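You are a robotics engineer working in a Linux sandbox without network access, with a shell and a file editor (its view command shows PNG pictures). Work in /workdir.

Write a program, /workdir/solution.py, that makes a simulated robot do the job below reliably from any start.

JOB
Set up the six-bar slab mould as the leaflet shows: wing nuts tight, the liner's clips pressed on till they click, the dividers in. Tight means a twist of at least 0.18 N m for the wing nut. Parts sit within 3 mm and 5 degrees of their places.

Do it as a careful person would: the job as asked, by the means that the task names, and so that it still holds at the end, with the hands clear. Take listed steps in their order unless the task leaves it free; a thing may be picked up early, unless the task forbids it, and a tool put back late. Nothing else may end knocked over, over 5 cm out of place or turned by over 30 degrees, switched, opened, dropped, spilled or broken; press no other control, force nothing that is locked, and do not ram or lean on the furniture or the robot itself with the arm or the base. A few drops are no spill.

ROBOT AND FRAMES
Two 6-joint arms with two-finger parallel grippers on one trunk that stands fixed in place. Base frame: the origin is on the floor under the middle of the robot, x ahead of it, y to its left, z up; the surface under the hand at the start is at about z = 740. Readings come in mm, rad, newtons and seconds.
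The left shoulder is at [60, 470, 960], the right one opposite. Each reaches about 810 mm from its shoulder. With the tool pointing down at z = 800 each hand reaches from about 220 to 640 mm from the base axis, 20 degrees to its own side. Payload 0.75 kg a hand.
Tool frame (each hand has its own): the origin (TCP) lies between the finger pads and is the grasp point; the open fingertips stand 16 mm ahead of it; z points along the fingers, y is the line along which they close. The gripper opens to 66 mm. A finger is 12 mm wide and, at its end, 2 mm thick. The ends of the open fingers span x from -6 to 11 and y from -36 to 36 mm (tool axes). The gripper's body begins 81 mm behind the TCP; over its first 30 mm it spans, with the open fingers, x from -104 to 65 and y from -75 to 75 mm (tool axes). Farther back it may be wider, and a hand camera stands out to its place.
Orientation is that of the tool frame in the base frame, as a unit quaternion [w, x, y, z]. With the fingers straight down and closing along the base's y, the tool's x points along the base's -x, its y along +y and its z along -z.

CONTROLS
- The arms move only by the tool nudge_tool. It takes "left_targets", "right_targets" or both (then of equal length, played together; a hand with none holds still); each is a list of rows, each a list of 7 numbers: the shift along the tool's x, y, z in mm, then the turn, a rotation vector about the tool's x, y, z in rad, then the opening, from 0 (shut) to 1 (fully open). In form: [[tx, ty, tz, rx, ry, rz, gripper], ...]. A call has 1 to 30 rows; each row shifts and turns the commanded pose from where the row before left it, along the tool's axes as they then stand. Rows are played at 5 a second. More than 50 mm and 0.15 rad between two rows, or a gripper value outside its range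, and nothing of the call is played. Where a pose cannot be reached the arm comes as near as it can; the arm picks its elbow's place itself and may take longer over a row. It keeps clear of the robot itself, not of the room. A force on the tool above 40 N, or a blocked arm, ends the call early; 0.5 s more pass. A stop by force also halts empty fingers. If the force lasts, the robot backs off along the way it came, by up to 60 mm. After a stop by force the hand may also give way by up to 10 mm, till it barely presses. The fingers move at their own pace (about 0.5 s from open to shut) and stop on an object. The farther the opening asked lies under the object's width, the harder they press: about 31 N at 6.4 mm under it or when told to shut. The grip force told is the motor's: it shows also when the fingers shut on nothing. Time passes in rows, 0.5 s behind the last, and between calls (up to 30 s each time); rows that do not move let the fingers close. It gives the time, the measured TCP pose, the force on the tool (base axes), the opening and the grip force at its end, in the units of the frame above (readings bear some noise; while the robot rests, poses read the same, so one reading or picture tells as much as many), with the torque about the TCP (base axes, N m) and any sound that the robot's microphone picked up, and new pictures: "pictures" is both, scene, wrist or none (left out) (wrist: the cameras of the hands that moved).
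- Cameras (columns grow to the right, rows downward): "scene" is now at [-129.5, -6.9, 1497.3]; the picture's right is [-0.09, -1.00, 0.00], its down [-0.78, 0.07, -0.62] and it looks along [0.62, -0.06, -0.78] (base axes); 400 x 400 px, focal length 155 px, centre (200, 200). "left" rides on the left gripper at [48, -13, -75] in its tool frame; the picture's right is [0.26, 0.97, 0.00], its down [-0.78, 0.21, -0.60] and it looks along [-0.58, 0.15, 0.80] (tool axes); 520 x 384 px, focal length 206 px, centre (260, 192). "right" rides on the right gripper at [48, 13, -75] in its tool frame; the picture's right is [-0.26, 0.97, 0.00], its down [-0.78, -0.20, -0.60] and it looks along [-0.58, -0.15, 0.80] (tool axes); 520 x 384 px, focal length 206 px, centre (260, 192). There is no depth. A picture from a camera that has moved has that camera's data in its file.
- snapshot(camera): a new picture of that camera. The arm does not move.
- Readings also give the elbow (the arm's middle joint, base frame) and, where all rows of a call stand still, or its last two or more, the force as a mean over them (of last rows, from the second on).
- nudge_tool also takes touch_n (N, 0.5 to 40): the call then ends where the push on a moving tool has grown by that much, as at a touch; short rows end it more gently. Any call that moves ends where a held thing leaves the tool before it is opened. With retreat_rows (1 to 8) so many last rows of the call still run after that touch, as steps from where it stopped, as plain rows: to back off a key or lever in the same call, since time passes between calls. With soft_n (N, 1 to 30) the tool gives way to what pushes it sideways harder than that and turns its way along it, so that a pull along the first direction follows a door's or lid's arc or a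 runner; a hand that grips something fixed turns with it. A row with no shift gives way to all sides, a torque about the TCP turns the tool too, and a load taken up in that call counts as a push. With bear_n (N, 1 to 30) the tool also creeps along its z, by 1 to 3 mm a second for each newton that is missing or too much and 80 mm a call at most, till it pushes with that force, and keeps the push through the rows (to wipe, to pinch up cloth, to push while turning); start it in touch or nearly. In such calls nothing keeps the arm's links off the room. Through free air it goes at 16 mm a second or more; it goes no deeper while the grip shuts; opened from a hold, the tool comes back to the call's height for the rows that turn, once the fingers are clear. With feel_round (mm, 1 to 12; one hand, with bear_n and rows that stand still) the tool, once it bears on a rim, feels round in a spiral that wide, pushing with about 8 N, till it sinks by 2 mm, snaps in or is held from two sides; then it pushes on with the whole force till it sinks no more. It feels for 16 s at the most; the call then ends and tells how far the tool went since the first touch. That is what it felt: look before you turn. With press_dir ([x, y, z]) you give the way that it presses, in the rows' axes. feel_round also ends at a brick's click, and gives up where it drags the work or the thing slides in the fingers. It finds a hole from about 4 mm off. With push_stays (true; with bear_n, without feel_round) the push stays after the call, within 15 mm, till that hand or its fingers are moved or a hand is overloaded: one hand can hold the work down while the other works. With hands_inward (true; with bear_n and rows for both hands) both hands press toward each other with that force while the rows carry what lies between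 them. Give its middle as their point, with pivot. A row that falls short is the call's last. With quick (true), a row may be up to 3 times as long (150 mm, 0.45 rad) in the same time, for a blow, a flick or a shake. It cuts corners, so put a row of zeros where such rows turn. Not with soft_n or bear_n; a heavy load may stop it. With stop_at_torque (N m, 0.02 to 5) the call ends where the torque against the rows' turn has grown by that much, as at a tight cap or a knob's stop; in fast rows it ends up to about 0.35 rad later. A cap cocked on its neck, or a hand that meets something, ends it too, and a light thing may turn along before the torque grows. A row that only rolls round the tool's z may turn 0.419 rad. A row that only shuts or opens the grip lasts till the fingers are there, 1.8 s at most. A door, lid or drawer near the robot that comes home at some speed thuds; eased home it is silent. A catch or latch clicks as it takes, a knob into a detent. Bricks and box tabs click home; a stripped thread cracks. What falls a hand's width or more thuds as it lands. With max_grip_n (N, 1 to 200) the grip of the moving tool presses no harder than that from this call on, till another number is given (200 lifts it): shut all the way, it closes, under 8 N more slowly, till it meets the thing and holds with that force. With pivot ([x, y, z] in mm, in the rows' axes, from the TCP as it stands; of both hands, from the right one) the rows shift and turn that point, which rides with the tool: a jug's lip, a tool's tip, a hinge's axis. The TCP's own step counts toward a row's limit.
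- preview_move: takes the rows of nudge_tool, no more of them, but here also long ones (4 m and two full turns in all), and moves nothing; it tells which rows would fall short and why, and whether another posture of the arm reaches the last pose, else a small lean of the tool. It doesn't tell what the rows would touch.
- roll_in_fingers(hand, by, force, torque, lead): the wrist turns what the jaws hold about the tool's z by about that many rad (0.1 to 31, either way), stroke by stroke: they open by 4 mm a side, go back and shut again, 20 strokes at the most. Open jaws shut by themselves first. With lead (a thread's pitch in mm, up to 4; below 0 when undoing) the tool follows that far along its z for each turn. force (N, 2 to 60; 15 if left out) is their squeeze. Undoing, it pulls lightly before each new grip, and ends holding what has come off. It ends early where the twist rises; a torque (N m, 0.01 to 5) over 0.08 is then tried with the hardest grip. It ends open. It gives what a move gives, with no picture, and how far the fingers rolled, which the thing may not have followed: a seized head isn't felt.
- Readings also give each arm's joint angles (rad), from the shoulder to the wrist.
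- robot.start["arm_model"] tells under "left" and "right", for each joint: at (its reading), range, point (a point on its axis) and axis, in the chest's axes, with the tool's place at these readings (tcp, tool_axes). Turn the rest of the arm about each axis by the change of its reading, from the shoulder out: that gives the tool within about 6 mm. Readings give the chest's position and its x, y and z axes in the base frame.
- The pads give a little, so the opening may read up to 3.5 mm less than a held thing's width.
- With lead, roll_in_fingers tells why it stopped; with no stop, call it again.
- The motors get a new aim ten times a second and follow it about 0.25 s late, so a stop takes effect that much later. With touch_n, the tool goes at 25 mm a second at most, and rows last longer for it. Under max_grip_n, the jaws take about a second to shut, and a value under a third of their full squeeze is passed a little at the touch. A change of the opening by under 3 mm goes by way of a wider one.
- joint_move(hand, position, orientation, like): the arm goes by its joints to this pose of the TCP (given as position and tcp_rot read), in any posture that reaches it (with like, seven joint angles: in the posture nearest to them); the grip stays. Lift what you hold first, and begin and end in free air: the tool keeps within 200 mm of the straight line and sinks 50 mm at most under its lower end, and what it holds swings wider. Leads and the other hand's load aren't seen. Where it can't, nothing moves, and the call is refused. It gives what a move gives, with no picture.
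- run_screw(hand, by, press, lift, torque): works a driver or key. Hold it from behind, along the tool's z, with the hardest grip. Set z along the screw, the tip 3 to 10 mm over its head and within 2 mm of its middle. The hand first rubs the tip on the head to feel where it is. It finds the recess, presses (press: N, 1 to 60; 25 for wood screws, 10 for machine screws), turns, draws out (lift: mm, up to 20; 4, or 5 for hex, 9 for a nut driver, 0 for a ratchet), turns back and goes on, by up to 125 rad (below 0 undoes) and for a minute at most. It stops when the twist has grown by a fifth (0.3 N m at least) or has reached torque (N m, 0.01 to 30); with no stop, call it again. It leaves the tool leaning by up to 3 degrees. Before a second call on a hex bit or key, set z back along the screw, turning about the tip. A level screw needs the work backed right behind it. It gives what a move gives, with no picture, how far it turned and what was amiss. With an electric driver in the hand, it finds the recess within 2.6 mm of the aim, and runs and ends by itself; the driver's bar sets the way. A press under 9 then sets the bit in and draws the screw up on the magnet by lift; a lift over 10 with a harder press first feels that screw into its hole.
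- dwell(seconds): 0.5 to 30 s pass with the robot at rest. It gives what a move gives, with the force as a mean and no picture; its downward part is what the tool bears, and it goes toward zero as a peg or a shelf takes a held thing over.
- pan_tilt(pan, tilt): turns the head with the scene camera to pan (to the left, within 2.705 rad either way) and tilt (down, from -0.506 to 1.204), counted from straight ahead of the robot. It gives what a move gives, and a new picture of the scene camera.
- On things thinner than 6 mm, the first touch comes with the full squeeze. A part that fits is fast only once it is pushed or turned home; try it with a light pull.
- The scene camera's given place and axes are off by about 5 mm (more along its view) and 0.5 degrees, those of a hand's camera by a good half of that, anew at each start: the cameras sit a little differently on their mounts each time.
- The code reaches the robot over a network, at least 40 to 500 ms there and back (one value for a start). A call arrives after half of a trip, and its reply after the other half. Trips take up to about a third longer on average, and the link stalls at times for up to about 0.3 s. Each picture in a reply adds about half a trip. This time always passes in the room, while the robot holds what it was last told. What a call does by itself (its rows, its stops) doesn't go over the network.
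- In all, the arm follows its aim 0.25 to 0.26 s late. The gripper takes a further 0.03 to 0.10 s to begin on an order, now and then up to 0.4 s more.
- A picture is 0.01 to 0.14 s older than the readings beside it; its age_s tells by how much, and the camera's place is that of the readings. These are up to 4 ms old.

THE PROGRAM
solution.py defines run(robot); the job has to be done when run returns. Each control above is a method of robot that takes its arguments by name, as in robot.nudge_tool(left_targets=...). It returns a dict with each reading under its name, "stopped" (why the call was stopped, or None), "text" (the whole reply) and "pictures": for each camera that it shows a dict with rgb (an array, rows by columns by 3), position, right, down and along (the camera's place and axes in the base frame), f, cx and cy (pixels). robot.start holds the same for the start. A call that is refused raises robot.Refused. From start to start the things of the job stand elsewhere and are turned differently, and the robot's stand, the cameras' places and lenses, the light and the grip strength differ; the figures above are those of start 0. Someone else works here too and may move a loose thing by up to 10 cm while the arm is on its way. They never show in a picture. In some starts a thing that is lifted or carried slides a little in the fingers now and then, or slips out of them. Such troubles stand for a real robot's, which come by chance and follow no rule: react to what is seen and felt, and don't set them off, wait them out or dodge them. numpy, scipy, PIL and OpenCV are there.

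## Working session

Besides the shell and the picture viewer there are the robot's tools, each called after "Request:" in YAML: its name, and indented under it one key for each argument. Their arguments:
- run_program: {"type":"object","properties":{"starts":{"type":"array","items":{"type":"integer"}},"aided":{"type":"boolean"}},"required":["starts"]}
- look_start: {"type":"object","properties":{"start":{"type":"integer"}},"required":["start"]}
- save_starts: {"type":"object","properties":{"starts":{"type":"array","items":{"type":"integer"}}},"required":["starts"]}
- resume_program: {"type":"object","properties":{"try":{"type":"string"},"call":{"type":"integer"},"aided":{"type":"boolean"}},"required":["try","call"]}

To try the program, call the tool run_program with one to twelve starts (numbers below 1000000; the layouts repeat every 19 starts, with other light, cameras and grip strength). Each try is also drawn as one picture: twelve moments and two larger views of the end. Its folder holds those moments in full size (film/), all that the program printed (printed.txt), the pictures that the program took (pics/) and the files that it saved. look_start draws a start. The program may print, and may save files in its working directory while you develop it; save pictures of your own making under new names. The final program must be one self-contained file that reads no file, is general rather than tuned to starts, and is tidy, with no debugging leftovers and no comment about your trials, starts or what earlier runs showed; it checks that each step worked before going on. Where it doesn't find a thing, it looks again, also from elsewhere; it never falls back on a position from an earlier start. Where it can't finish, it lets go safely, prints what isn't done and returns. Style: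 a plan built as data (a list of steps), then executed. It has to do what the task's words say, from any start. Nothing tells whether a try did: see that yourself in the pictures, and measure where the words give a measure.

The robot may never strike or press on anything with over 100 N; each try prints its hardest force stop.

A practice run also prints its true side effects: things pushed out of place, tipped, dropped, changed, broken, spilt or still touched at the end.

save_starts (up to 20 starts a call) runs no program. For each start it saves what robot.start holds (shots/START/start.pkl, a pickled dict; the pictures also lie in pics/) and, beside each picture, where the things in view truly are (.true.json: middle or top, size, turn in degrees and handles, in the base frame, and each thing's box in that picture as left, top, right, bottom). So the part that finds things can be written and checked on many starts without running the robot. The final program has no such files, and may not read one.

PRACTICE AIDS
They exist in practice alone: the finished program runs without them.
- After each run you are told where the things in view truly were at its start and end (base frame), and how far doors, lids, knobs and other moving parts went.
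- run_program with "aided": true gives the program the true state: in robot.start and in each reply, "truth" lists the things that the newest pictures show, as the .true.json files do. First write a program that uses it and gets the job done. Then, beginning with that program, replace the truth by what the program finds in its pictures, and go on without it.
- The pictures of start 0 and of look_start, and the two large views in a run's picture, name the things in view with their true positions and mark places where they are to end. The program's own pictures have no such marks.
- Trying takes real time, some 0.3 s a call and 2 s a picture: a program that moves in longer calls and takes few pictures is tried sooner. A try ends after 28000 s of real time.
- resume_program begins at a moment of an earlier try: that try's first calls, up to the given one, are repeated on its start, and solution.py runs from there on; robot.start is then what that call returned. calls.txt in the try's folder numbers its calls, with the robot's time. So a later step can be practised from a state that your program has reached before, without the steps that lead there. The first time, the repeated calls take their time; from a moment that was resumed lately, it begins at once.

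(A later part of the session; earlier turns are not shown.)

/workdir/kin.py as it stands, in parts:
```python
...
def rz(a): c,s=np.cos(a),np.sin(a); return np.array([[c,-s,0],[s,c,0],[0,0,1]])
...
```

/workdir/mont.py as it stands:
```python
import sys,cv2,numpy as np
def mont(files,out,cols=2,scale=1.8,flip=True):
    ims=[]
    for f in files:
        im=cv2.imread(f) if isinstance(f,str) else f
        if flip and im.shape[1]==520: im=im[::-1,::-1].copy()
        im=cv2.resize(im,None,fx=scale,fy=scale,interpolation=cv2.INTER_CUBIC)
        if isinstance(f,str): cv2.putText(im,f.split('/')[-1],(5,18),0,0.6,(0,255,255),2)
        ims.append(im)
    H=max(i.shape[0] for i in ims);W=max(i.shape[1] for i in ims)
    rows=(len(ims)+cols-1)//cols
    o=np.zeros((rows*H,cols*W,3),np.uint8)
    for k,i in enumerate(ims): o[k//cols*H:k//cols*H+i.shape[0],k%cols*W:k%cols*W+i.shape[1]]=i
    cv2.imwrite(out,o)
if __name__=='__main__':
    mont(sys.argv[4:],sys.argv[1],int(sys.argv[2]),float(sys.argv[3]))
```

```bash
cd /workdir; head -110 runs/004_start0/printed.txt | cut -c1-150 | sed -e 's/, 0.0, /,/' -e 's/None//' -e 's/, /,/g'; grep -E "refused|noik|snap" runs/004_start0/printed.txt | head; ls runs/004_start0/pics/*.png | wc -l
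```

```text
JM left [380,250,950] [ 0.602  0.152  1.75  -0.     1.24   0.602]
1.1 real 0.79 [379.2,250.1,940.2] [-0.011,-0.001,1.0,0.008] [5.3,-3.8,0.4] [0.604,0.18,1.747,0.0,1.243,0.604] 
2.2 real 1.08 [378.6,250.0,939.6] [-0.011,-0.001,1.0,0.008] [5.2,-2.9,-0.4] [0.604,0.178,1.751,0.0,1.239,0.604] 
time: 2.2
left_position: [378.6,250.0,939.6]
left_tcp_rot: [-0.011,-0.001,1.0,0.008]
left_force: [5.2,-2.9,-0.4]
left_mean force: [4.89,-3.59,0.15]
left_ft_torque: [0.04,0.07,0.06]
left_grip_width: 66.0
left_grip_force: 0.1
left_joint angles: [0.604,0.178,1.751,0.0,1.239,0.604]
left_elbow: [152.0,405.8,1244.8]
right_position: [274.2,-89.2,1066.0]
right_tcp_rot: [-0.007,-0.002,1.0,-0.011]
right_force: [-0.8,-3.0,-1.3]
right_mean force: [-1.05,-2.27,-0.98]
right_ft_torque: [0.06,-0.03,0.04]
right_grip_width: 66.0
right_grip_force: 0.1
right_joint angles: [1.058,0.297,1.154,0.002,1.717,1.052]
right_elbow: [131.0,-344.1,1230.1]
left joints allow a turn about the tool's z of: [3.665,-2.443]
chest position: [0.2,0.1,959.9]
chest axes: [[1.0,0.0],[0.0,1.0,0.0],[0.0,0.0,1.0]]
head pan,tilt: [-0.089,0.899]
3.2 real 0.66 [378.5,250.0,939.6] [-0.011,-0.001,1.0,0.008] [4.2,-2.9,0.2] [0.604,0.178,1.752,0.0,1.239,0.604] 
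4.1 real 0.61 [378.4,250.1,939.6] [-0.011,-0.001,1.0,0.008] [4.4,-4.5,0.8] [0.604,0.178,1.752,0.0,1.239,0.604] 
5.0 real 0.63 [378.3,250.2,939.6] [-0.011,-0.001,1.0,0.008] [4.6,-3.2,0.5] [0.604,0.178,1.752,0.0,1.239,0.604] 
dwell
10.8 real 2.68 [377.9,250.6,939.8] [-0.011,-0.001,1.0,0.008] [1.9,-2.2,-0.5] [0.604,0.176,1.754,0.0,1.239,0.604] 
axis 0
11.7 real 0.69 [377.6,251.0,939.5] [-0.011,-0.001,1.0,0.007] [4.6,-3.5,-0.3] [0.604,0.173,1.759,0.002,1.237,0.604] 
12.6 real 0.46 [376.1,252.1,939.4] [-0.011,-0.001,1.0,0.007] [5.9,-3.1,-0.4] [0.604,0.169,1.766,0.002,1.234,0.604] 
13.5 real 0.49 [374.2,252.7,940.0] [-0.011,1.0,0.008] [6.3,-2.9,0.3] [0.604,0.161,0.0,1.773,0.002,1.234,0.604] 
14.4 real 0.43 [372.7,252.7,940.1] [-0.011,-0.001,1.0,0.007] [5.3,-3.9,0.1] [0.606,0.157,1.778,0.002,1.232,0.606] 
15.4 real 0.48 [371.5,252.7,939.9] [-0.011,-0.001,1.0,0.007] [5.0,-3.5,-0.1] [0.609,0.155,1.782,0.002,1.23,0.609] 
16.3 real 0.51 [368.9,252.0,940.8] [-0.01,1.0,0.007] [5.6,-3.2,-0.3] [0.614,0.148,0.0,1.789,0.002,1.23,0.613] 
17.2 real 0.70 [366.7,252.0,940.2] [-0.01,1.0,0.007] [5.6,-3.3,-0.2] [0.618,0.143,0.0,1.798,0.002,1.227,0.616] 
18.1 real 0.41 [366.5,252.0,940.6] [-0.01,1.0,0.007] [1.9,-1.8,0.0] [0.618,0.143,0.0,1.798,0.002,1.227,0.616] 
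19.1 real 0.51 [366.6,252.0,940.7] [-0.01,1.0,0.007] [-0.3,0.4,-1.2] [0.618,0.141,0.0,1.798,0.002,1.227,0.616] 
20.0 real 0.45 [366.6,252.0,940.7] [-0.01,0.002,1.0,0.007] [-2.7,1.9,-2.7] [0.618,0.141,1.798,0.002,1.227,0.614] 
20.9 real 0.42 [367.6,251.7,942.5] [-0.01,0.002,1.0,0.006] [-4.5,1.9,-1.0] [0.618,0.143,1.791,0.002,1.232,0.613] 
21.9 real 0.57 [370.2,251.2,943.8] [-0.008,0.002,1.0,0.005] [-5.5,2.1,-0.4] [0.614,0.145,1.782,0.002,1.234,0.609] 
22.8 real 0.60 [372.1,251.1,943.6] [-0.008,0.002,1.0,0.005] [-4.6,2.2,-0.4] [0.611,0.15,1.777,0.002,1.236,0.606] 
23.7 real 0.41 [373.5,251.1,943.9] [-0.008,0.002,1.0,0.005] [-4.9,2.0,-1.1] [0.609,0.154,1.77,0.002,1.239,0.606] 
axis 1
24.6 real 0.42 [374.5,252.3,944.4] [-0.008,0.002,1.0,0.005] [-3.4,1.9,-1.4] [0.606,0.154,1.768,0.002,1.239,0.6] 
25.5 real 0.39 [375.9,253.5,944.4] [-0.008,0.002,1.0,0.005] [-0.3,0.3,1.2] [0.6,0.154,1.768,0.002,1.237,0.595] 
26.4 real 0.40 [377.3,255.2,944.3] [-0.007,0.002,1.0,0.004] [-0.1,-2.5,1.2] [0.595,0.154,1.768,0.002,1.237,0.59] 
27.3 real 0.43 [378.5,256.5,944.2] [-0.007,0.002,1.0,0.004] [2.9,-1.8,0.7] [0.59,0.154,1.768,0.002,1.236,0.585] 
28.2 real 0.58 [378.5,259.4,942.7] [-0.009,0.002,1.0,0.005] [2.8,-3.1,0.5] [0.585,0.154,1.773,0.002,1.234,0.579] 
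29.2 real 0.50 [377.2,260.8,940.6] [-0.011,0.002,1.0,0.006] [4.0,-2.8,0.3] [0.583,0.154,1.782,0.002,1.23,0.578] 
30.1 real 0.43 [378.3,262.4,940.3] [-0.011,0.001,1.0,0.006] [5.1,-3.6,-1.2] [0.578,0.154,1.782,0.002,1.23,0.574] 
31.0 real 0.56 [378.2,262.5,940.4] [-0.011,0.001,1.0,0.006] [2.8,-2.4,-0.4] [0.578,0.154,1.782,0.002,1.23,0.574] 
32.0 real 0.67 [378.0,262.6,940.4] [-0.01,0.001,1.0,0.007] [0.4,0.6,-0.3] [0.578,0.154,1.782,0.002,1.232,0.574] 
32.9 real 0.65 [377.8,262.3,940.6] [-0.011,1.0,0.007] [-1.8,2.0,-1.6] [0.579,0.154,0.0,1.782,0.002,1.232,0.578] 
33.8 real 0.73 [376.8,260.8,940.8] [-0.011,1.0,0.007] [-2.9,2.8,-1.2] [0.583,0.154,0.0,1.782,0.002,1.234,0.581] 
34.7 real 0.46 [377.0,258.3,942.3] [-0.009,1.0,0.006] [-4.1,3.5,-1.7] [0.588,0.154,0.0,1.777,0.002,1.234,0.586] 
35.6 real 0.43 [376.8,257.1,942.2] [-0.009,1.0,0.006] [-4.1,3.9,-1.1] [0.592,0.155,0.0,1.775,0.002,1.234,0.59] 
36.5 real 0.47 [376.9,254.6,943.1] [-0.008,1.0,0.005] [-3.5,3.1,-1.5] [0.597,0.157,0.0,1.768,0.002,1.236,0.595] 
axis 2
37.5 real 0.44 [377.6,254.2,943.1] [-0.007,1.0,0.005] [-1.4,2.3,1.7] [0.597,0.157,0.0,1.768,0.002,1.234,0.595] 
38.4 real 0.45 [377.7,253.7,941.8] [-0.007,1.0,0.005] [-1.8,2.4,-0.4] [0.597,0.162,0.0,1.766,0.002,1.23,0.595] 
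39.3 real 0.68 [378.8,252.7,941.4] [-0.004,1.0,0.003] [0.6,1.3,1.8] [0.599,0.162,0.0,1.766,0.002,1.223,0.597] 
40.2 real 0.48 [379.6,252.0,940.6] [-0.004,1.0,0.002] [-0.1,-0.5,2.3] [0.599,0.164,0.0,1.768,0.002,1.218,0.597] 
41.1 real 0.59 [379.7,251.5,937.8] [-0.003,1.0,0.002] [1.3,0.4,2.5] [0.599,0.168,0.0,1.772,0.002,1.21,0.599] 
42.1 real 0.62 [379.8,251.4,936.2] [-0.003,1.0,0.002] [-0.3,-0.6,1.9] [0.599,0.169,0.0,1.775,0.002,1.204,0.599] 
43.0 real 0.44 [380.0,251.4,933.8] [-0.003,1.0,0.002] [0.2,0.8,2.3] [0.599,0.173,0.0,1.778,0.002,1.196,0.599] 
43.9 real 0.49 [379.6,251.5,933.6] [-0.003,1.0,0.002] [0.7,0.4,0.2] [0.599,0.173,0.0,1.78,0.002,1.197,0.599] 
44.8 real 0.60 [378.6,252.1,933.4] [-0.006,1.0,0.004] [-0.3,-0.2,0.2] [0.599,0.173,0.0,1.78,0.002,1.203,0.599] 
45.7 real 0.45 [377.0,253.2,933.7] [-0.01,1.0,0.006] [-1.2,2.1,-1.2] [0.599,0.173,0.0,1.78,0.002,1.213,0.599] 
46.6 real 0.50 [376.4,253.7,933.7] [-0.011,1.0,0.008] [-2.2,1.6,-1.9] [0.6,0.173,0.0,1.778,0.002,1.216,0.599] 
47.6 real 0.43 [375.7,253.7,934.4] [-0.013,1.0,0.009] [-1.5,2.1,-1.8] [0.6,0.173,0.0,1.777,0.002,1.223,0.599] 
48.5 real 0.43 [375.4,254.1,935.0] [-0.014,1.0,0.01] [-2.0,2.0,-2.6] [0.6,0.173,0.0,1.775,0.002,1.227,0.599] 
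49.4 real 0.53 [376.0,253.8,936.9] [-0.015,1.0,0.01] [-0.8,1.3,-3.4] [0.6,0.173,0.0,1.768,0.002,1.236,0.599] 
axis 3
50.3 real 0.59 [376.1,252.6,937.1] [-0.014,-0.001,1.0,0.007] [0.4,-1.3,-2.0] [0.6,0.173,1.768,0.005,1.232,0.599] 
51.2 real 0.45 [376.8,251.1,937.2] [-0.013,-0.001,1.0,0.004] [2.2,-1.3,-2.9] [0.6,0.173,1.768,0.01,1.229,0.597] 
52.1 real 0.42 [377.5,249.9,938.4] [-0.012,0.002,1.0,-0.003] [3.1,-3.2,0.2] [0.597,0.171,1.768,0.021,1.22,0.585] 
53.0 real 0.56 [377.2,248.8,939.3] [-0.012,0.003,1.0,-0.01] [5.0,-3.3,-0.1] [0.593,0.168,1.768,0.031,1.218,0.576] 
53.9 real 0.50 [378.1,249.7,939.4] [-0.011,0.001,1.0,-0.01] [2.7,-2.8,-1.2] [0.59,0.166,1.77,0.033,1.215,0.576] 
54.8 real 0.43 [378.8,252.2,939.4] [-0.01,0.001,1.0,-0.005] [2.0,-1.3,-1.6] [0.59,0.166,1.77,0.021,1.218,0.579] 
55.8 real 0.73 [377.4,254.5,939.6] [-0.013,-0.001,1.0,0.002] [-1.5,1.8,-1.0] [0.59,0.166,1.77,0.012,1.23,0.586] 
56.7 real 0.43 [377.0,254.1,941.0] [-0.011,-0.003,1.0,0.007] [-2.4,2.6,0.1] [0.597,0.166,1.766,0.002,1.237,0.6] 
axis 4
57.8 real 0.55 [376.8,253.7,942.2] [-0.013,-0.002,1.0,0.007] [-3.9,3.2,-2.2] [0.597,0.166,1.759,0.003,1.246,0.597] 
58.8 real 0.48 [376.6,252.6,942.6] [-0.02,-0.001,1.0,0.009] [-4.7,2.1,-0.8] [0.597,0.175,1.747,0.009,1.264,0.595] 
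59.8 real 0.47 [376.2,251.9,942.5] [-0.024,1.0,0.009] [-3.8,2.7,-0.6] [0.597,0.18,0.0,1.74,0.014,1.272,0.593] 
60.7 real 0.55 [376.0,251.1,943.6] [-0.028,0.001,1.0,0.009] [-4.1,3.4,-1.1] [0.597,0.183,1.731,0.017,1.285,0.588] 
61.7 real 0.73 [377.2,250.2,943.7] [-0.024,0.003,1.0,0.006] [1.0,-0.1,0.5] [0.597,0.183,1.731,0.017,1.276,0.585] 
62.6 real 0.48 [379.0,249.9,943.2] [-0.02,0.001,1.0,0.006] [4.1,-1.9,0.3] [0.597,0.183,1.731,0.014,1.267,0.59] 
63.7 real 0.58 [378.9,250.9,941.5] [-0.019,0.001,1.0,0.007] [3.3,-1.6,-0.9] [0.597,0.183,1.738,0.01,1.258,0.59] 
64.5 real 0.65 [380.1,251.8,940.2] [-0.015,0.001,1.0,0.008] [5.3,-3.6,0.1] [0.597,0.183,1.744,0.003,1.25,0.593] 
axis 5
65.5 real 0.71 [379.7,252.3,940.0] [-0.011,0.001,1.0,0.006] [3.3,-2.5,0.7] [0.597,0.175,1.756,0.002,1.236,0.593] 
66.5 real 0.66 [379.9,252.4,939.8] [-0.01,0.006,1.0,0.006] [4.7,-2.7,-0.1] [0.597,0.175,1.756,0.002,1.236,0.583] 
67.4 real 0.77 [378.4,252.9,940.0] [-0.013,0.01,1.0,0.008] [0.5,-1.5,-0.1] [0.599,0.175,1.756,0.002,1.243,0.578] 
68.4 real 0.56 [378.6,252.5,940.0] [-0.012,0.015,1.0,0.007] [2.8,-2.0,0.6] [0.599,0.175,1.756,0.002,1.241,0.567] 
69.3 real 0.64 [378.7,252.7,940.1] [-0.011,0.013,1.0,0.008] [1.7,-0.5,-0.5] [0.599,0.175,1.756,0.0,1.241,0.572] 
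70.2 real 0.66 [379.1,251.7,940.0] [-0.009,0.01,1.0,0.006] [2.9,-1.4,-0.6] [0.6,0.175,1.756,0.0,1.236,0.578] 
71.1 real 0.41 [378.7,252.0,940.2] [-0.011,0.006,1.0,0.008] [1.1,-0.2,-0.7] [0.6,0.175,1.756,0.0,1.239,0.586] 
72.0 real 0.49 [379.3,251.5,940.2] [-0.01,0.002,1.0,0.006] [2.9,-1.5,-0.5] [0.6,0.175,1.756,0.002,1.234,0.595] 
JM right [330,-250,950] [0.684 0.028 1.911 0.    1.202 0.684]
73.8 real 1.27 [329.0,-248.9,942.4] [-0.011,-0.001,1.0,-0.009] [3.9,3.4,0.2] [0.688,0.056,1.906,0.002,1.208,0.684] 
75.0 real 0.91 [328.4,-249.8,942.2] [-0.011,-0.002,1.0,-0.008] [3.3,2.8,0.4] [0.686,0.052,1.909,0.002,1.206,0.682] 
JM left [400,60,950] [ 0.878  0.667  0.932 -0.     1.542  0.878]
76.9 real 1.08 [398.4,64.5,939.7] [-0.01,1.0,0.011] [-5.6,7.8,-1.7] [0.874,0.679,0.0,0.949,0.002,1.545,0.874] 
78.0 real 1.25 [398.6,64.2,939.8] [-0.01,1.0,0.011] [-6.4,7.8,-2.1] [0.876,0.679,0.0,0.948,0.002,1.545,0.874] 
JM left [400,60,900] [ 0.958  0.576  1.285 -0.235  1.139  1.042]
28
```

```bash
cd /workdir; P=runs/004_start0/pics; L=($(ls $P/*.png)); echo ${L[@]##*/}; python3 mont.py v/a.png 3 1.25 ${L[@]:5:9};  python3 mont.py v/b.png 3 1.25 ${L[@]:16:12}
```

```text
000_left.png 000_right.png 000_scene.png 002_left.png 087_right.png 089_left.png 092_left.png 094_left.png 097_left.png 099_left.png 102_left.png 104_left.png 107_left.png 110_left.png 112_left.png 115_left.png 117_right.png 119_right.png 122_right.png 124_right.png 127_right.png 129_right.png 131_right.png 134_right.png 136_right.png 139_right.png 141_right.png 144_right.png
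```

View /workdir/v/a.png

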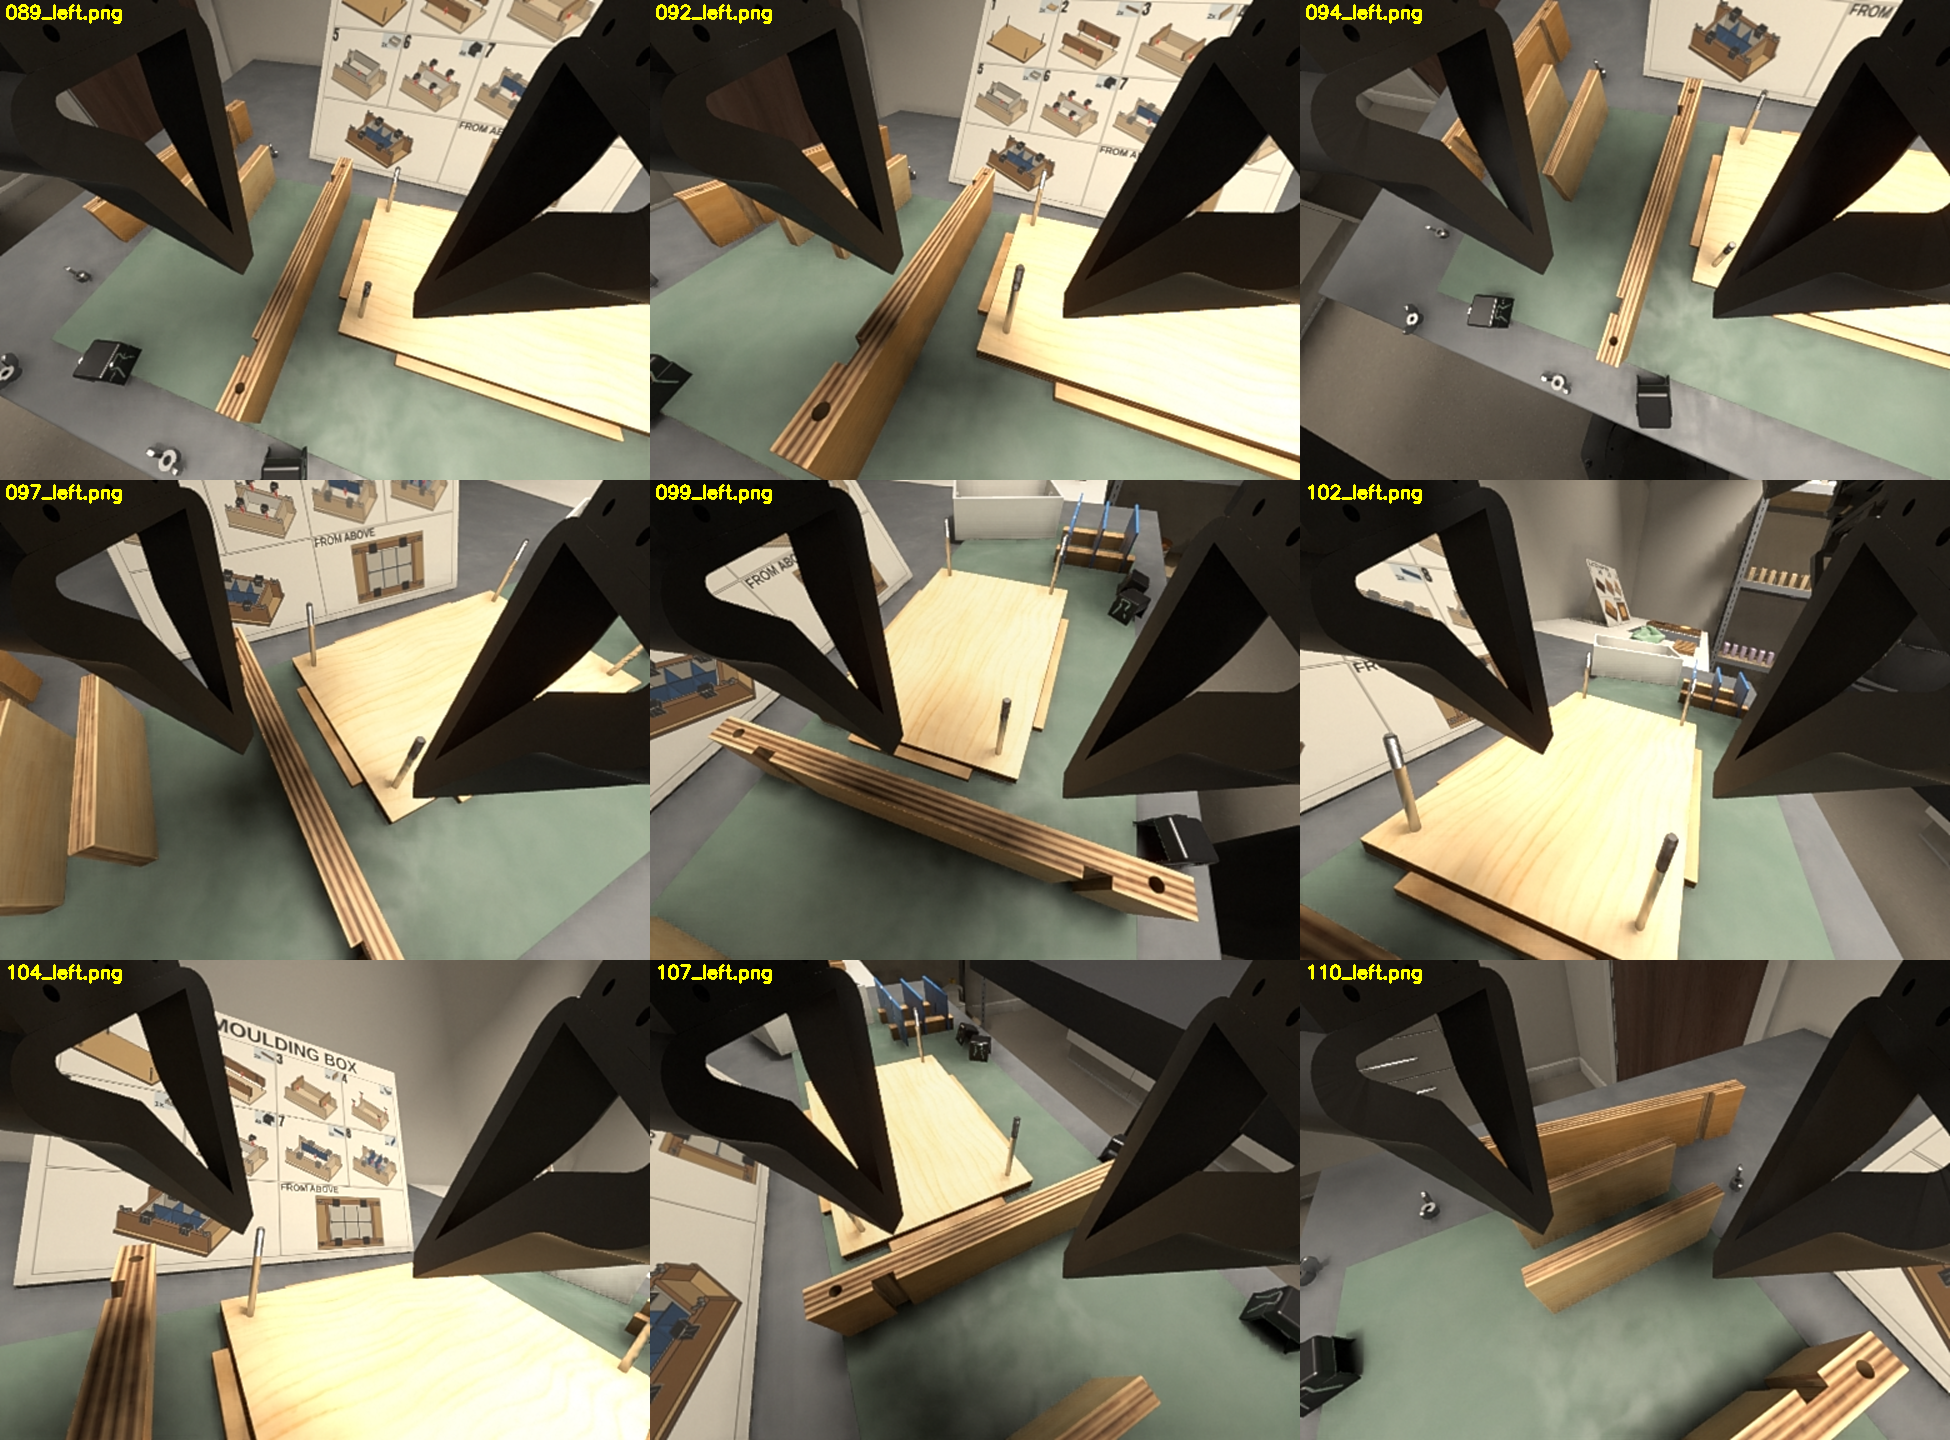

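View /workdir/v/b.png

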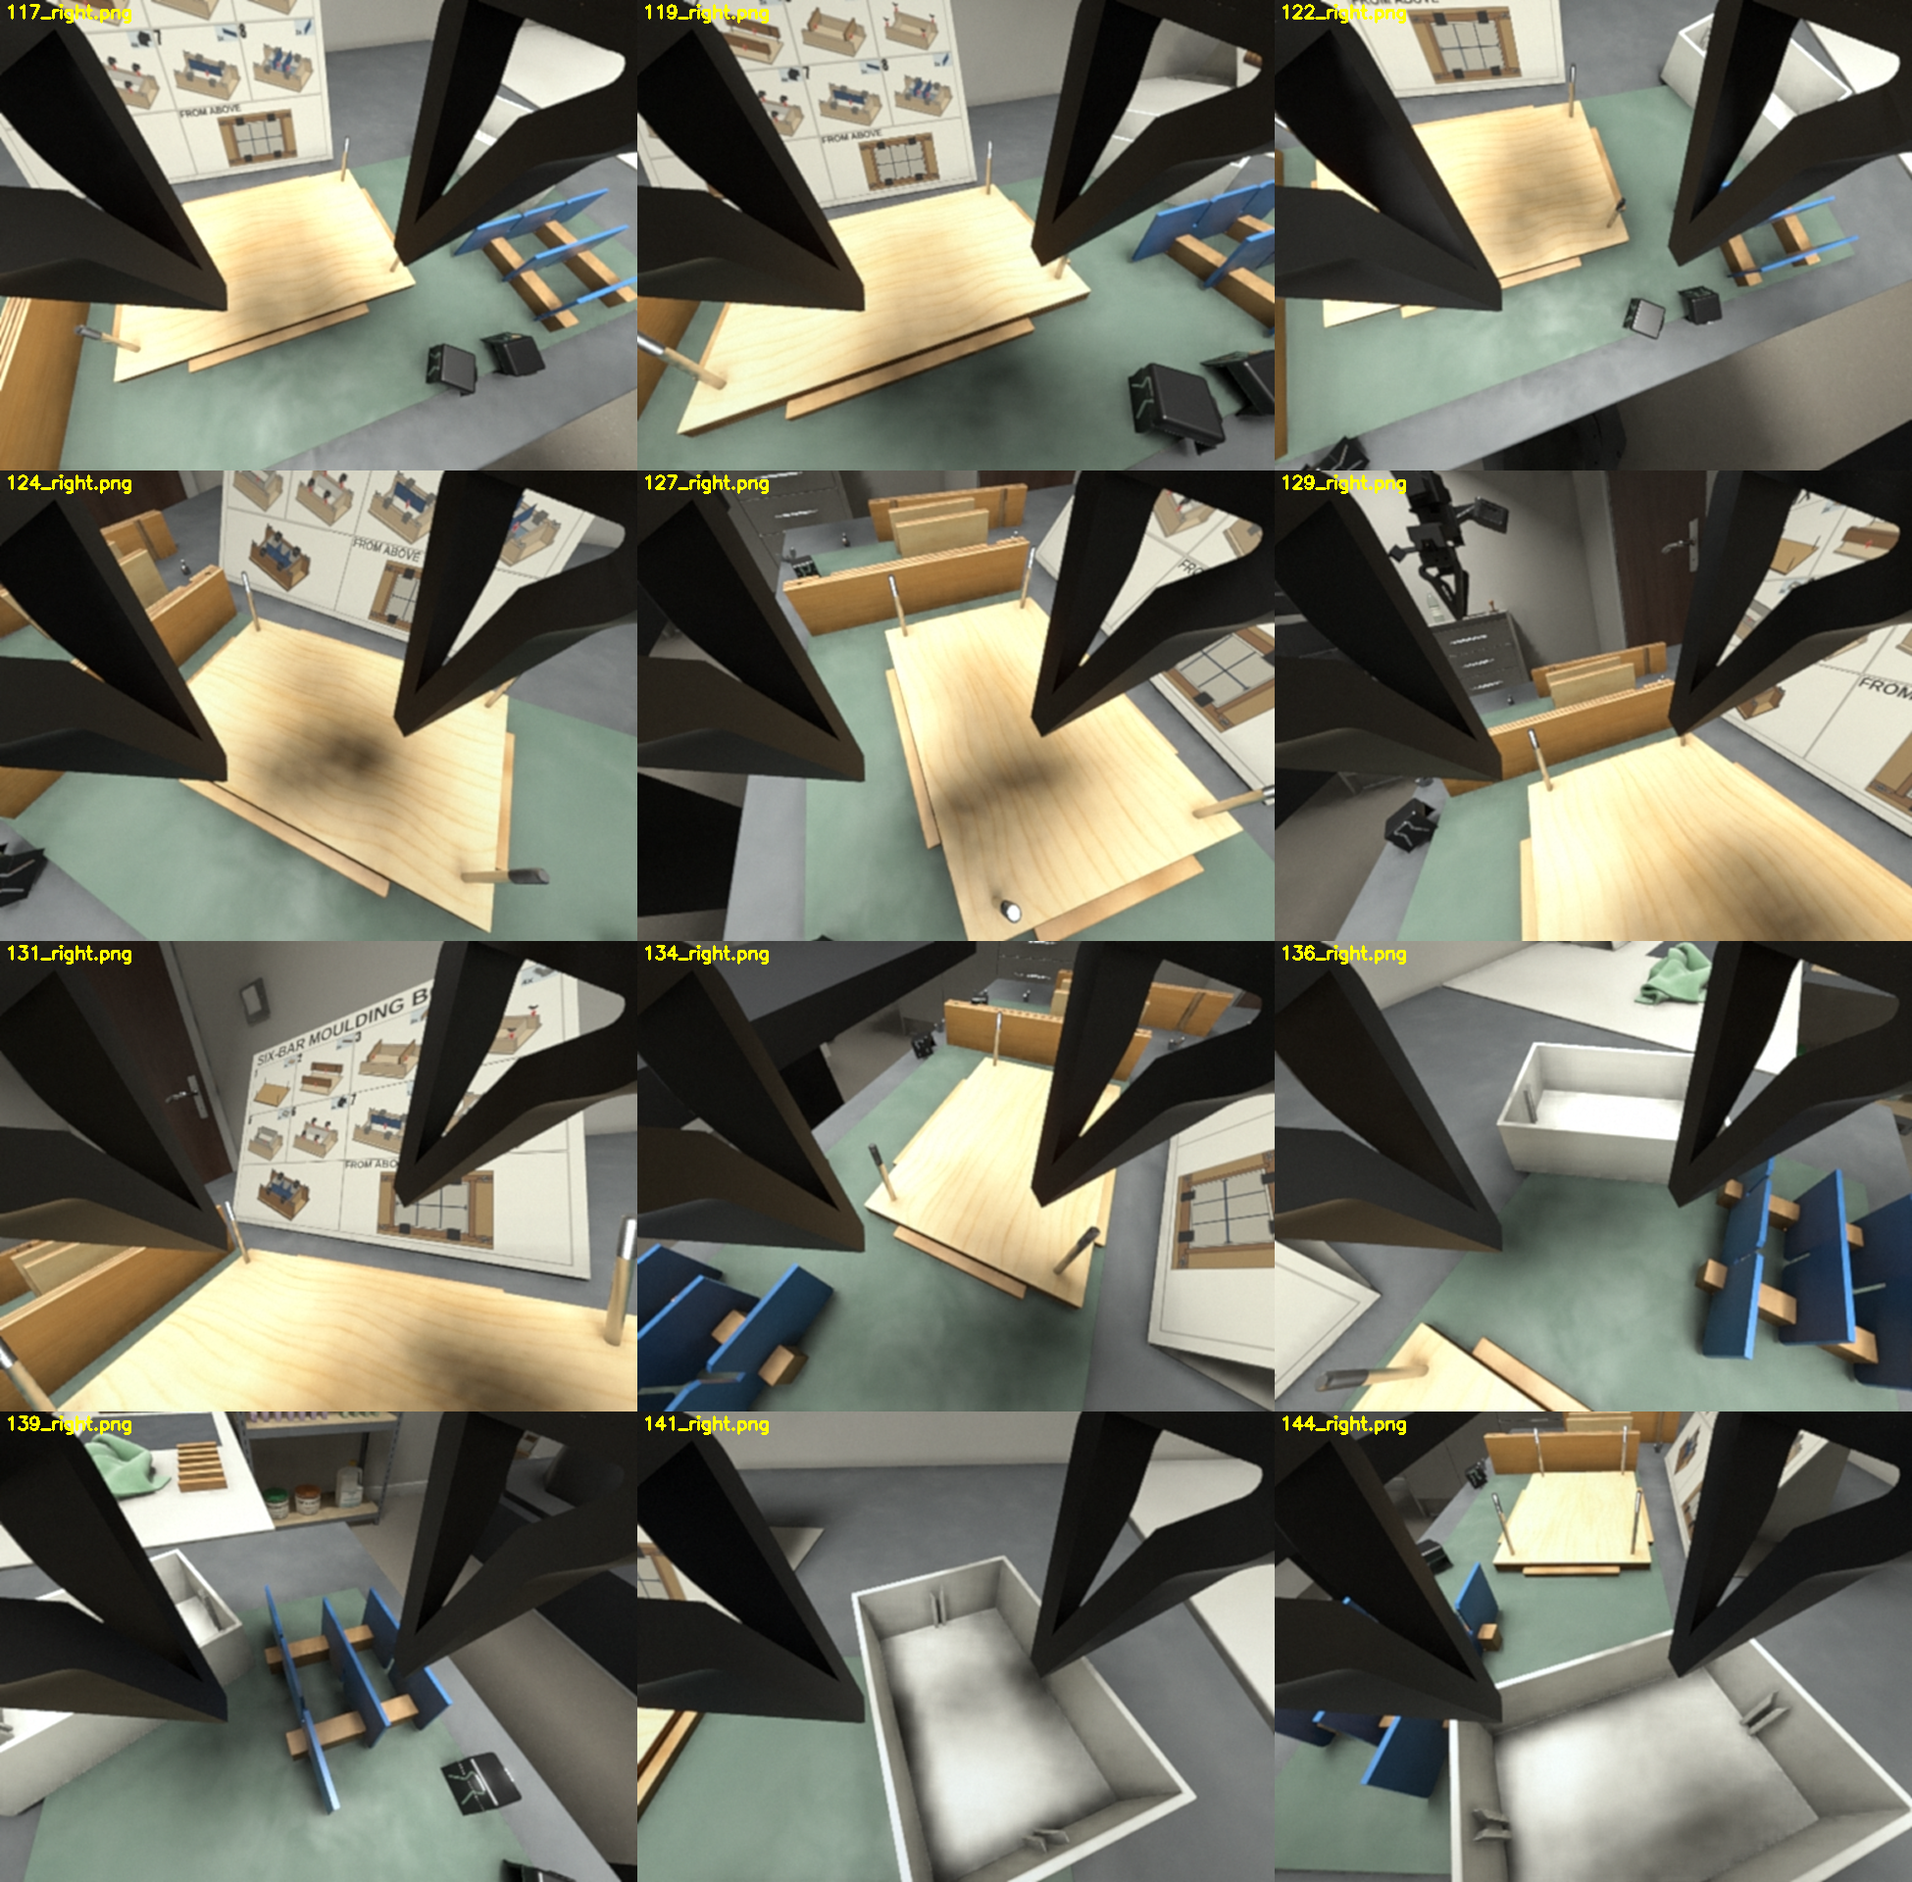

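```bash
cd /workdir
cat > geo.py <<'E'
import numpy as np, cv2
from scipy.spatial import ConvexHull
from scipy.spatial.transform import Rotation as Rot
from kin import *
def pose(R=None,t=(0,0,0)):
    T=np.eye(4)
    if R is not None: T[:3,:3]=R
    T[:3,3]=t; return T
def inv(T): return pose(T[:3,:3].T,-T[:3,:3].T@T[:3,3])
def app(T,P): return np.asarray(P,float)@T[:3,:3].T+T[:3,3]
def expm(d): return pose(Rot.from_rotvec(d[3:]).as_matrix(),d[:3])
def logm(T): return np.r_[T[:3,3],Rot.from_matrix(T[:3,:3]).as_rotvec()]
class Solid:
    def __init__(s,pts,mat):
        pts=np.asarray(pts,float); H=ConvexHull(pts); s.mat=mat
        _,i=np.unique(np.round(H.equations,4),axis=0,return_index=True); s.planes=H.equations[i]
        s.v=pts[H.vertices]; on=(np.abs(s.v@s.planes[:,:3].T+s.planes[:,3])<1e-3).astype(int)
        a,b=np.nonzero(np.triu(on@on.T>=2,1)); s.edges=np.stack([s.v[a],s.v[b]],1)
        s.c=(s.v.min(0)+s.v.max(0))/2; s.r=np.linalg.norm(s.v-s.c,axis=1).max()
def box(x0,x1,y0,y1,z0,z1,mat): return Solid([(x,y,z) for x in(x0,x1) for y in(y0,y1) for z in(z0,z1)],mat)
def cyl(x,y,r,z0,z1,mat,n=16):
    a=np.arange(n)*2*np.pi/n
    return Solid([(x+r*np.cos(t),y+r*np.sin(t),z) for t in a for z in(z0,z1)],mat)
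class Shape:
    def __init__(s,solids,step=1.0):
        s.solids=solids; P=[];D=[];I=[];L=[]
        for k,so in enumerate(solids):
            for a,b in so.edges:
                l=np.linalg.norm(b-a); n=max(1,int(round(l/step)))
                if l<0.3: continue
                P.append(a+(b-a)*((np.arange(n)+.5)/n)[:,None]); D.append(np.tile((b-a)/n,(n,1))); I.append(np.full(n,k))
        s.P=np.vstack(P); s.D=np.vstack(D); s.I=np.concatenate(I)
class Body:
    def __init__(s,name,shape,T): s.name=name; s.shape=shape; s.T=T
def campose(p): 
    R=np.stack([p['right'],p['down'],p['along']],1); U,_,V=np.linalg.svd(R); return pose(U@V,p['position'])
def cast(C,dirs,bodies):
    """dirs in camera frame with z=1. returns depth, body, solid, world normal"""
    n=len(dirs); dep=np.full(n,np.inf); bi=np.full(n,-1); si=np.full(n,-1); nor=np.zeros((n,3))
    un=dirs/np.linalg.norm(dirs,axis=1)[:,None]
    for k,b in enumerate(bodies):
        M=inv(b.T)@C; o=M[:3,3]; d=dirs@M[:3,:3].T; u=un@M[:3,:3].T
        for j,so in enumerate(b.shape.solids):
            v=so.c-o; vv=v@v
            idx=np.nonzero(u@v>np.sqrt(vv-so.r**2))[0] if vv>so.r**2 else np.arange(n)
            if not len(idx): continue
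            den=d[idx]@so.planes[:,:3].T; num=-(so.planes[:,:3]@o+so.planes[:,3])
            t=num/np.where(np.abs(den)<1e-12,1e-12,den)
            te=np.where(den<0,t,-np.inf); f=te.argmax(1); t0=te[np.arange(len(idx)),f]; t1=np.where(den>=0,t,np.inf).min(1)
            ok=(t0<t1)&(t0>1)&(t0<dep[idx]); i=idx[ok]
            dep[i]=t0[ok]; bi[i]=k; si[i]=j; nor[i]=so.planes[f[ok],:3]@b.T[:3,:3].T
    return dep,bi,si,nor
def proj(K,X): return X[...,:2]/X[...,2:]*K[0]+K[1:]
def rays(K,u): return np.c_[(u-K[1:])/K[0],np.ones(len(u))]
def intr(p): return np.array([p['f'],p['cx']-.5,p['cy']-.5])
def samples(C,K,size,bodies,which=None,gap=3.0):
    out=[]
    for k,b in enumerate(bodies):
        if which is not None and b not in which: continue
        M=inv(C)@b.T; X=app(M,b.shape.P); i=np.nonzero(X[:,2]>15)[0]; X=X[i]
        u=proj(K,X); ok=(u>2).all(1)&(u<np.array(size)-3).all(1); i=i[ok];X=X[ok];u=u[ok]
        t=proj(K,X+b.shape.D[i]@M[:3,:3].T*.1)-u; l=np.linalg.norm(t,axis=1)+1e-9
        keep=np.diff(np.floor(np.cumsum(l*10)/gap+.5),prepend=0)>0
        nn=np.c_[-t[:,1],t[:,0]]/l[:,None]
        out.append(np.c_[np.full(len(i),k),b.shape.I[i],b.shape.P[i],u,nn,X[:,2]][keep])
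    S=np.vstack(out); n=len(S); u=S[:,5:7]; nn=S[:,7:9]
    dep,bi,si,nor=cast(C,rays(K,np.vstack([u+nn*.05,u-nn*.05])),bodies)
    z=S[:,9]; tol=0.4+z*0.004
    da,db=dep[:n],dep[n:]
    front=(np.minimum(da,db)>z-tol)&((bi[:n]==S[:,0])|(bi[n:]==S[:,0]))&((np.abs(da-z)<tol*4)|(np.abs(db-z)<tol*4))
    mats=np.array([bodies[b].shape.solids[s].mat if b>=0 else 'none' for b,s in zip(bi,si)])
    with np.errstate(invalid='ignore'):
        diff=(mats[:n]!=mats[n:])|((nor[:n]*nor[n:]).sum(1)<0.8)|(np.abs(da-db)>tol*4)
    ok=front&diff
    return dict(body=S[ok,0].astype(int),solid=S[ok,1].astype(int),P=S[ok,2:5],u=u[ok],n=nn[ok],z=z[ok],matA=mats[:n][ok],matB=mats[n:][ok],norA=nor[:n][ok],norB=nor[n:][ok])
def overlay(p,C,bodies,scale=3,crop=None,col=(255,0,255),gap=1.5):
    im=cv2.resize(p['rgb'][:,:,::-1],None,fx=scale,fy=scale,interpolation=cv2.INTER_CUBIC)
    S=samples(C,intr(p),p['rgb'].shape[1::-1],bodies,gap=gap)
    for u in S['u']: cv2.circle(im,tuple(int(v) for v in ((u+.5)*scale-.5)*16),int(16*0.7),col,-1,cv2.LINE_AA,4)
    if im.shape[1]!=im.shape[0]: im=im[::-1,::-1]
    if crop: x0,y0,x1,y1=crop; im=im[int(y0*scale):int(y1*scale),int(x0*scale):int(x1*scale)]
    return im.copy()
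E
cat > t1.py <<'E'
import pickle,json
from geo import *
from mont import mont
L=pickle.load(open('runs/004_start0/log.pkl','rb'))
V=[(h,p,r) for n,k,r in L for h,p in r['pictures'].items()]
sb=lambda *a:box(*a)
def world():
    B=[Body('board',Shape([box(-150,150,-425,425,-9,0,'green')],2),pose(None,(482,-80,749))),
       Body('base',Shape([box(-95,95,-145,145,0,12,'wood')]+[cyl(x,y,3,12,84,'steel') for x in(-74,74) for y in(-130,130)]),pose(None,(522,-80,749)))]
    lw=Shape([box(-145,145,-9,9,0,62,'wood')]); ew=Shape([box(-70.5,70.5,-6,6,0,62,'wood')])
    B+=[Body('lw',lw,pose(None,(482,115,749))),Body('lw',lw,pose(rz(np.radians(172)),(603,361,740))),Body('ew',ew,pose(None,(552,230,749))),Body('ew',ew,pose(None,(552,290,749))),
        Body('liner',Shape([box(-94,94,-64,64,0,62,'white')]),pose(rz(np.radians(-159)),(584,-451,749)))]
    return B
if __name__=='__main__':
    B=world()
    mont([overlay(V[i][1],campose(V[i][1]),B,1.25) for i in (0,5,8,9,11,16,19,20,27)],'v/a.png',3,1,False)
    print([(i,v[0]) for i,v in enumerate(V)])
E
python3 t1.py
```

```text
[(0, 'scene'), (1, 'right'), (2, 'left'), (3, 'left'), (4, 'right'), (5, 'left'), (6, 'left'), (7, 'left'), (8, 'left'), (9, 'left'), (10, 'left'), (11, 'left'), (12, 'left'), (13, 'left'), (14, 'left'), (15, 'left'), (16, 'right'), (17, 'right'), (18, 'right'), (19, 'right'), (20, 'right'), (21, 'right'), (22, 'right'), (23, 'right'), (24, 'right'), (25, 'right'), (26, 'right'), (27, 'right')]
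```

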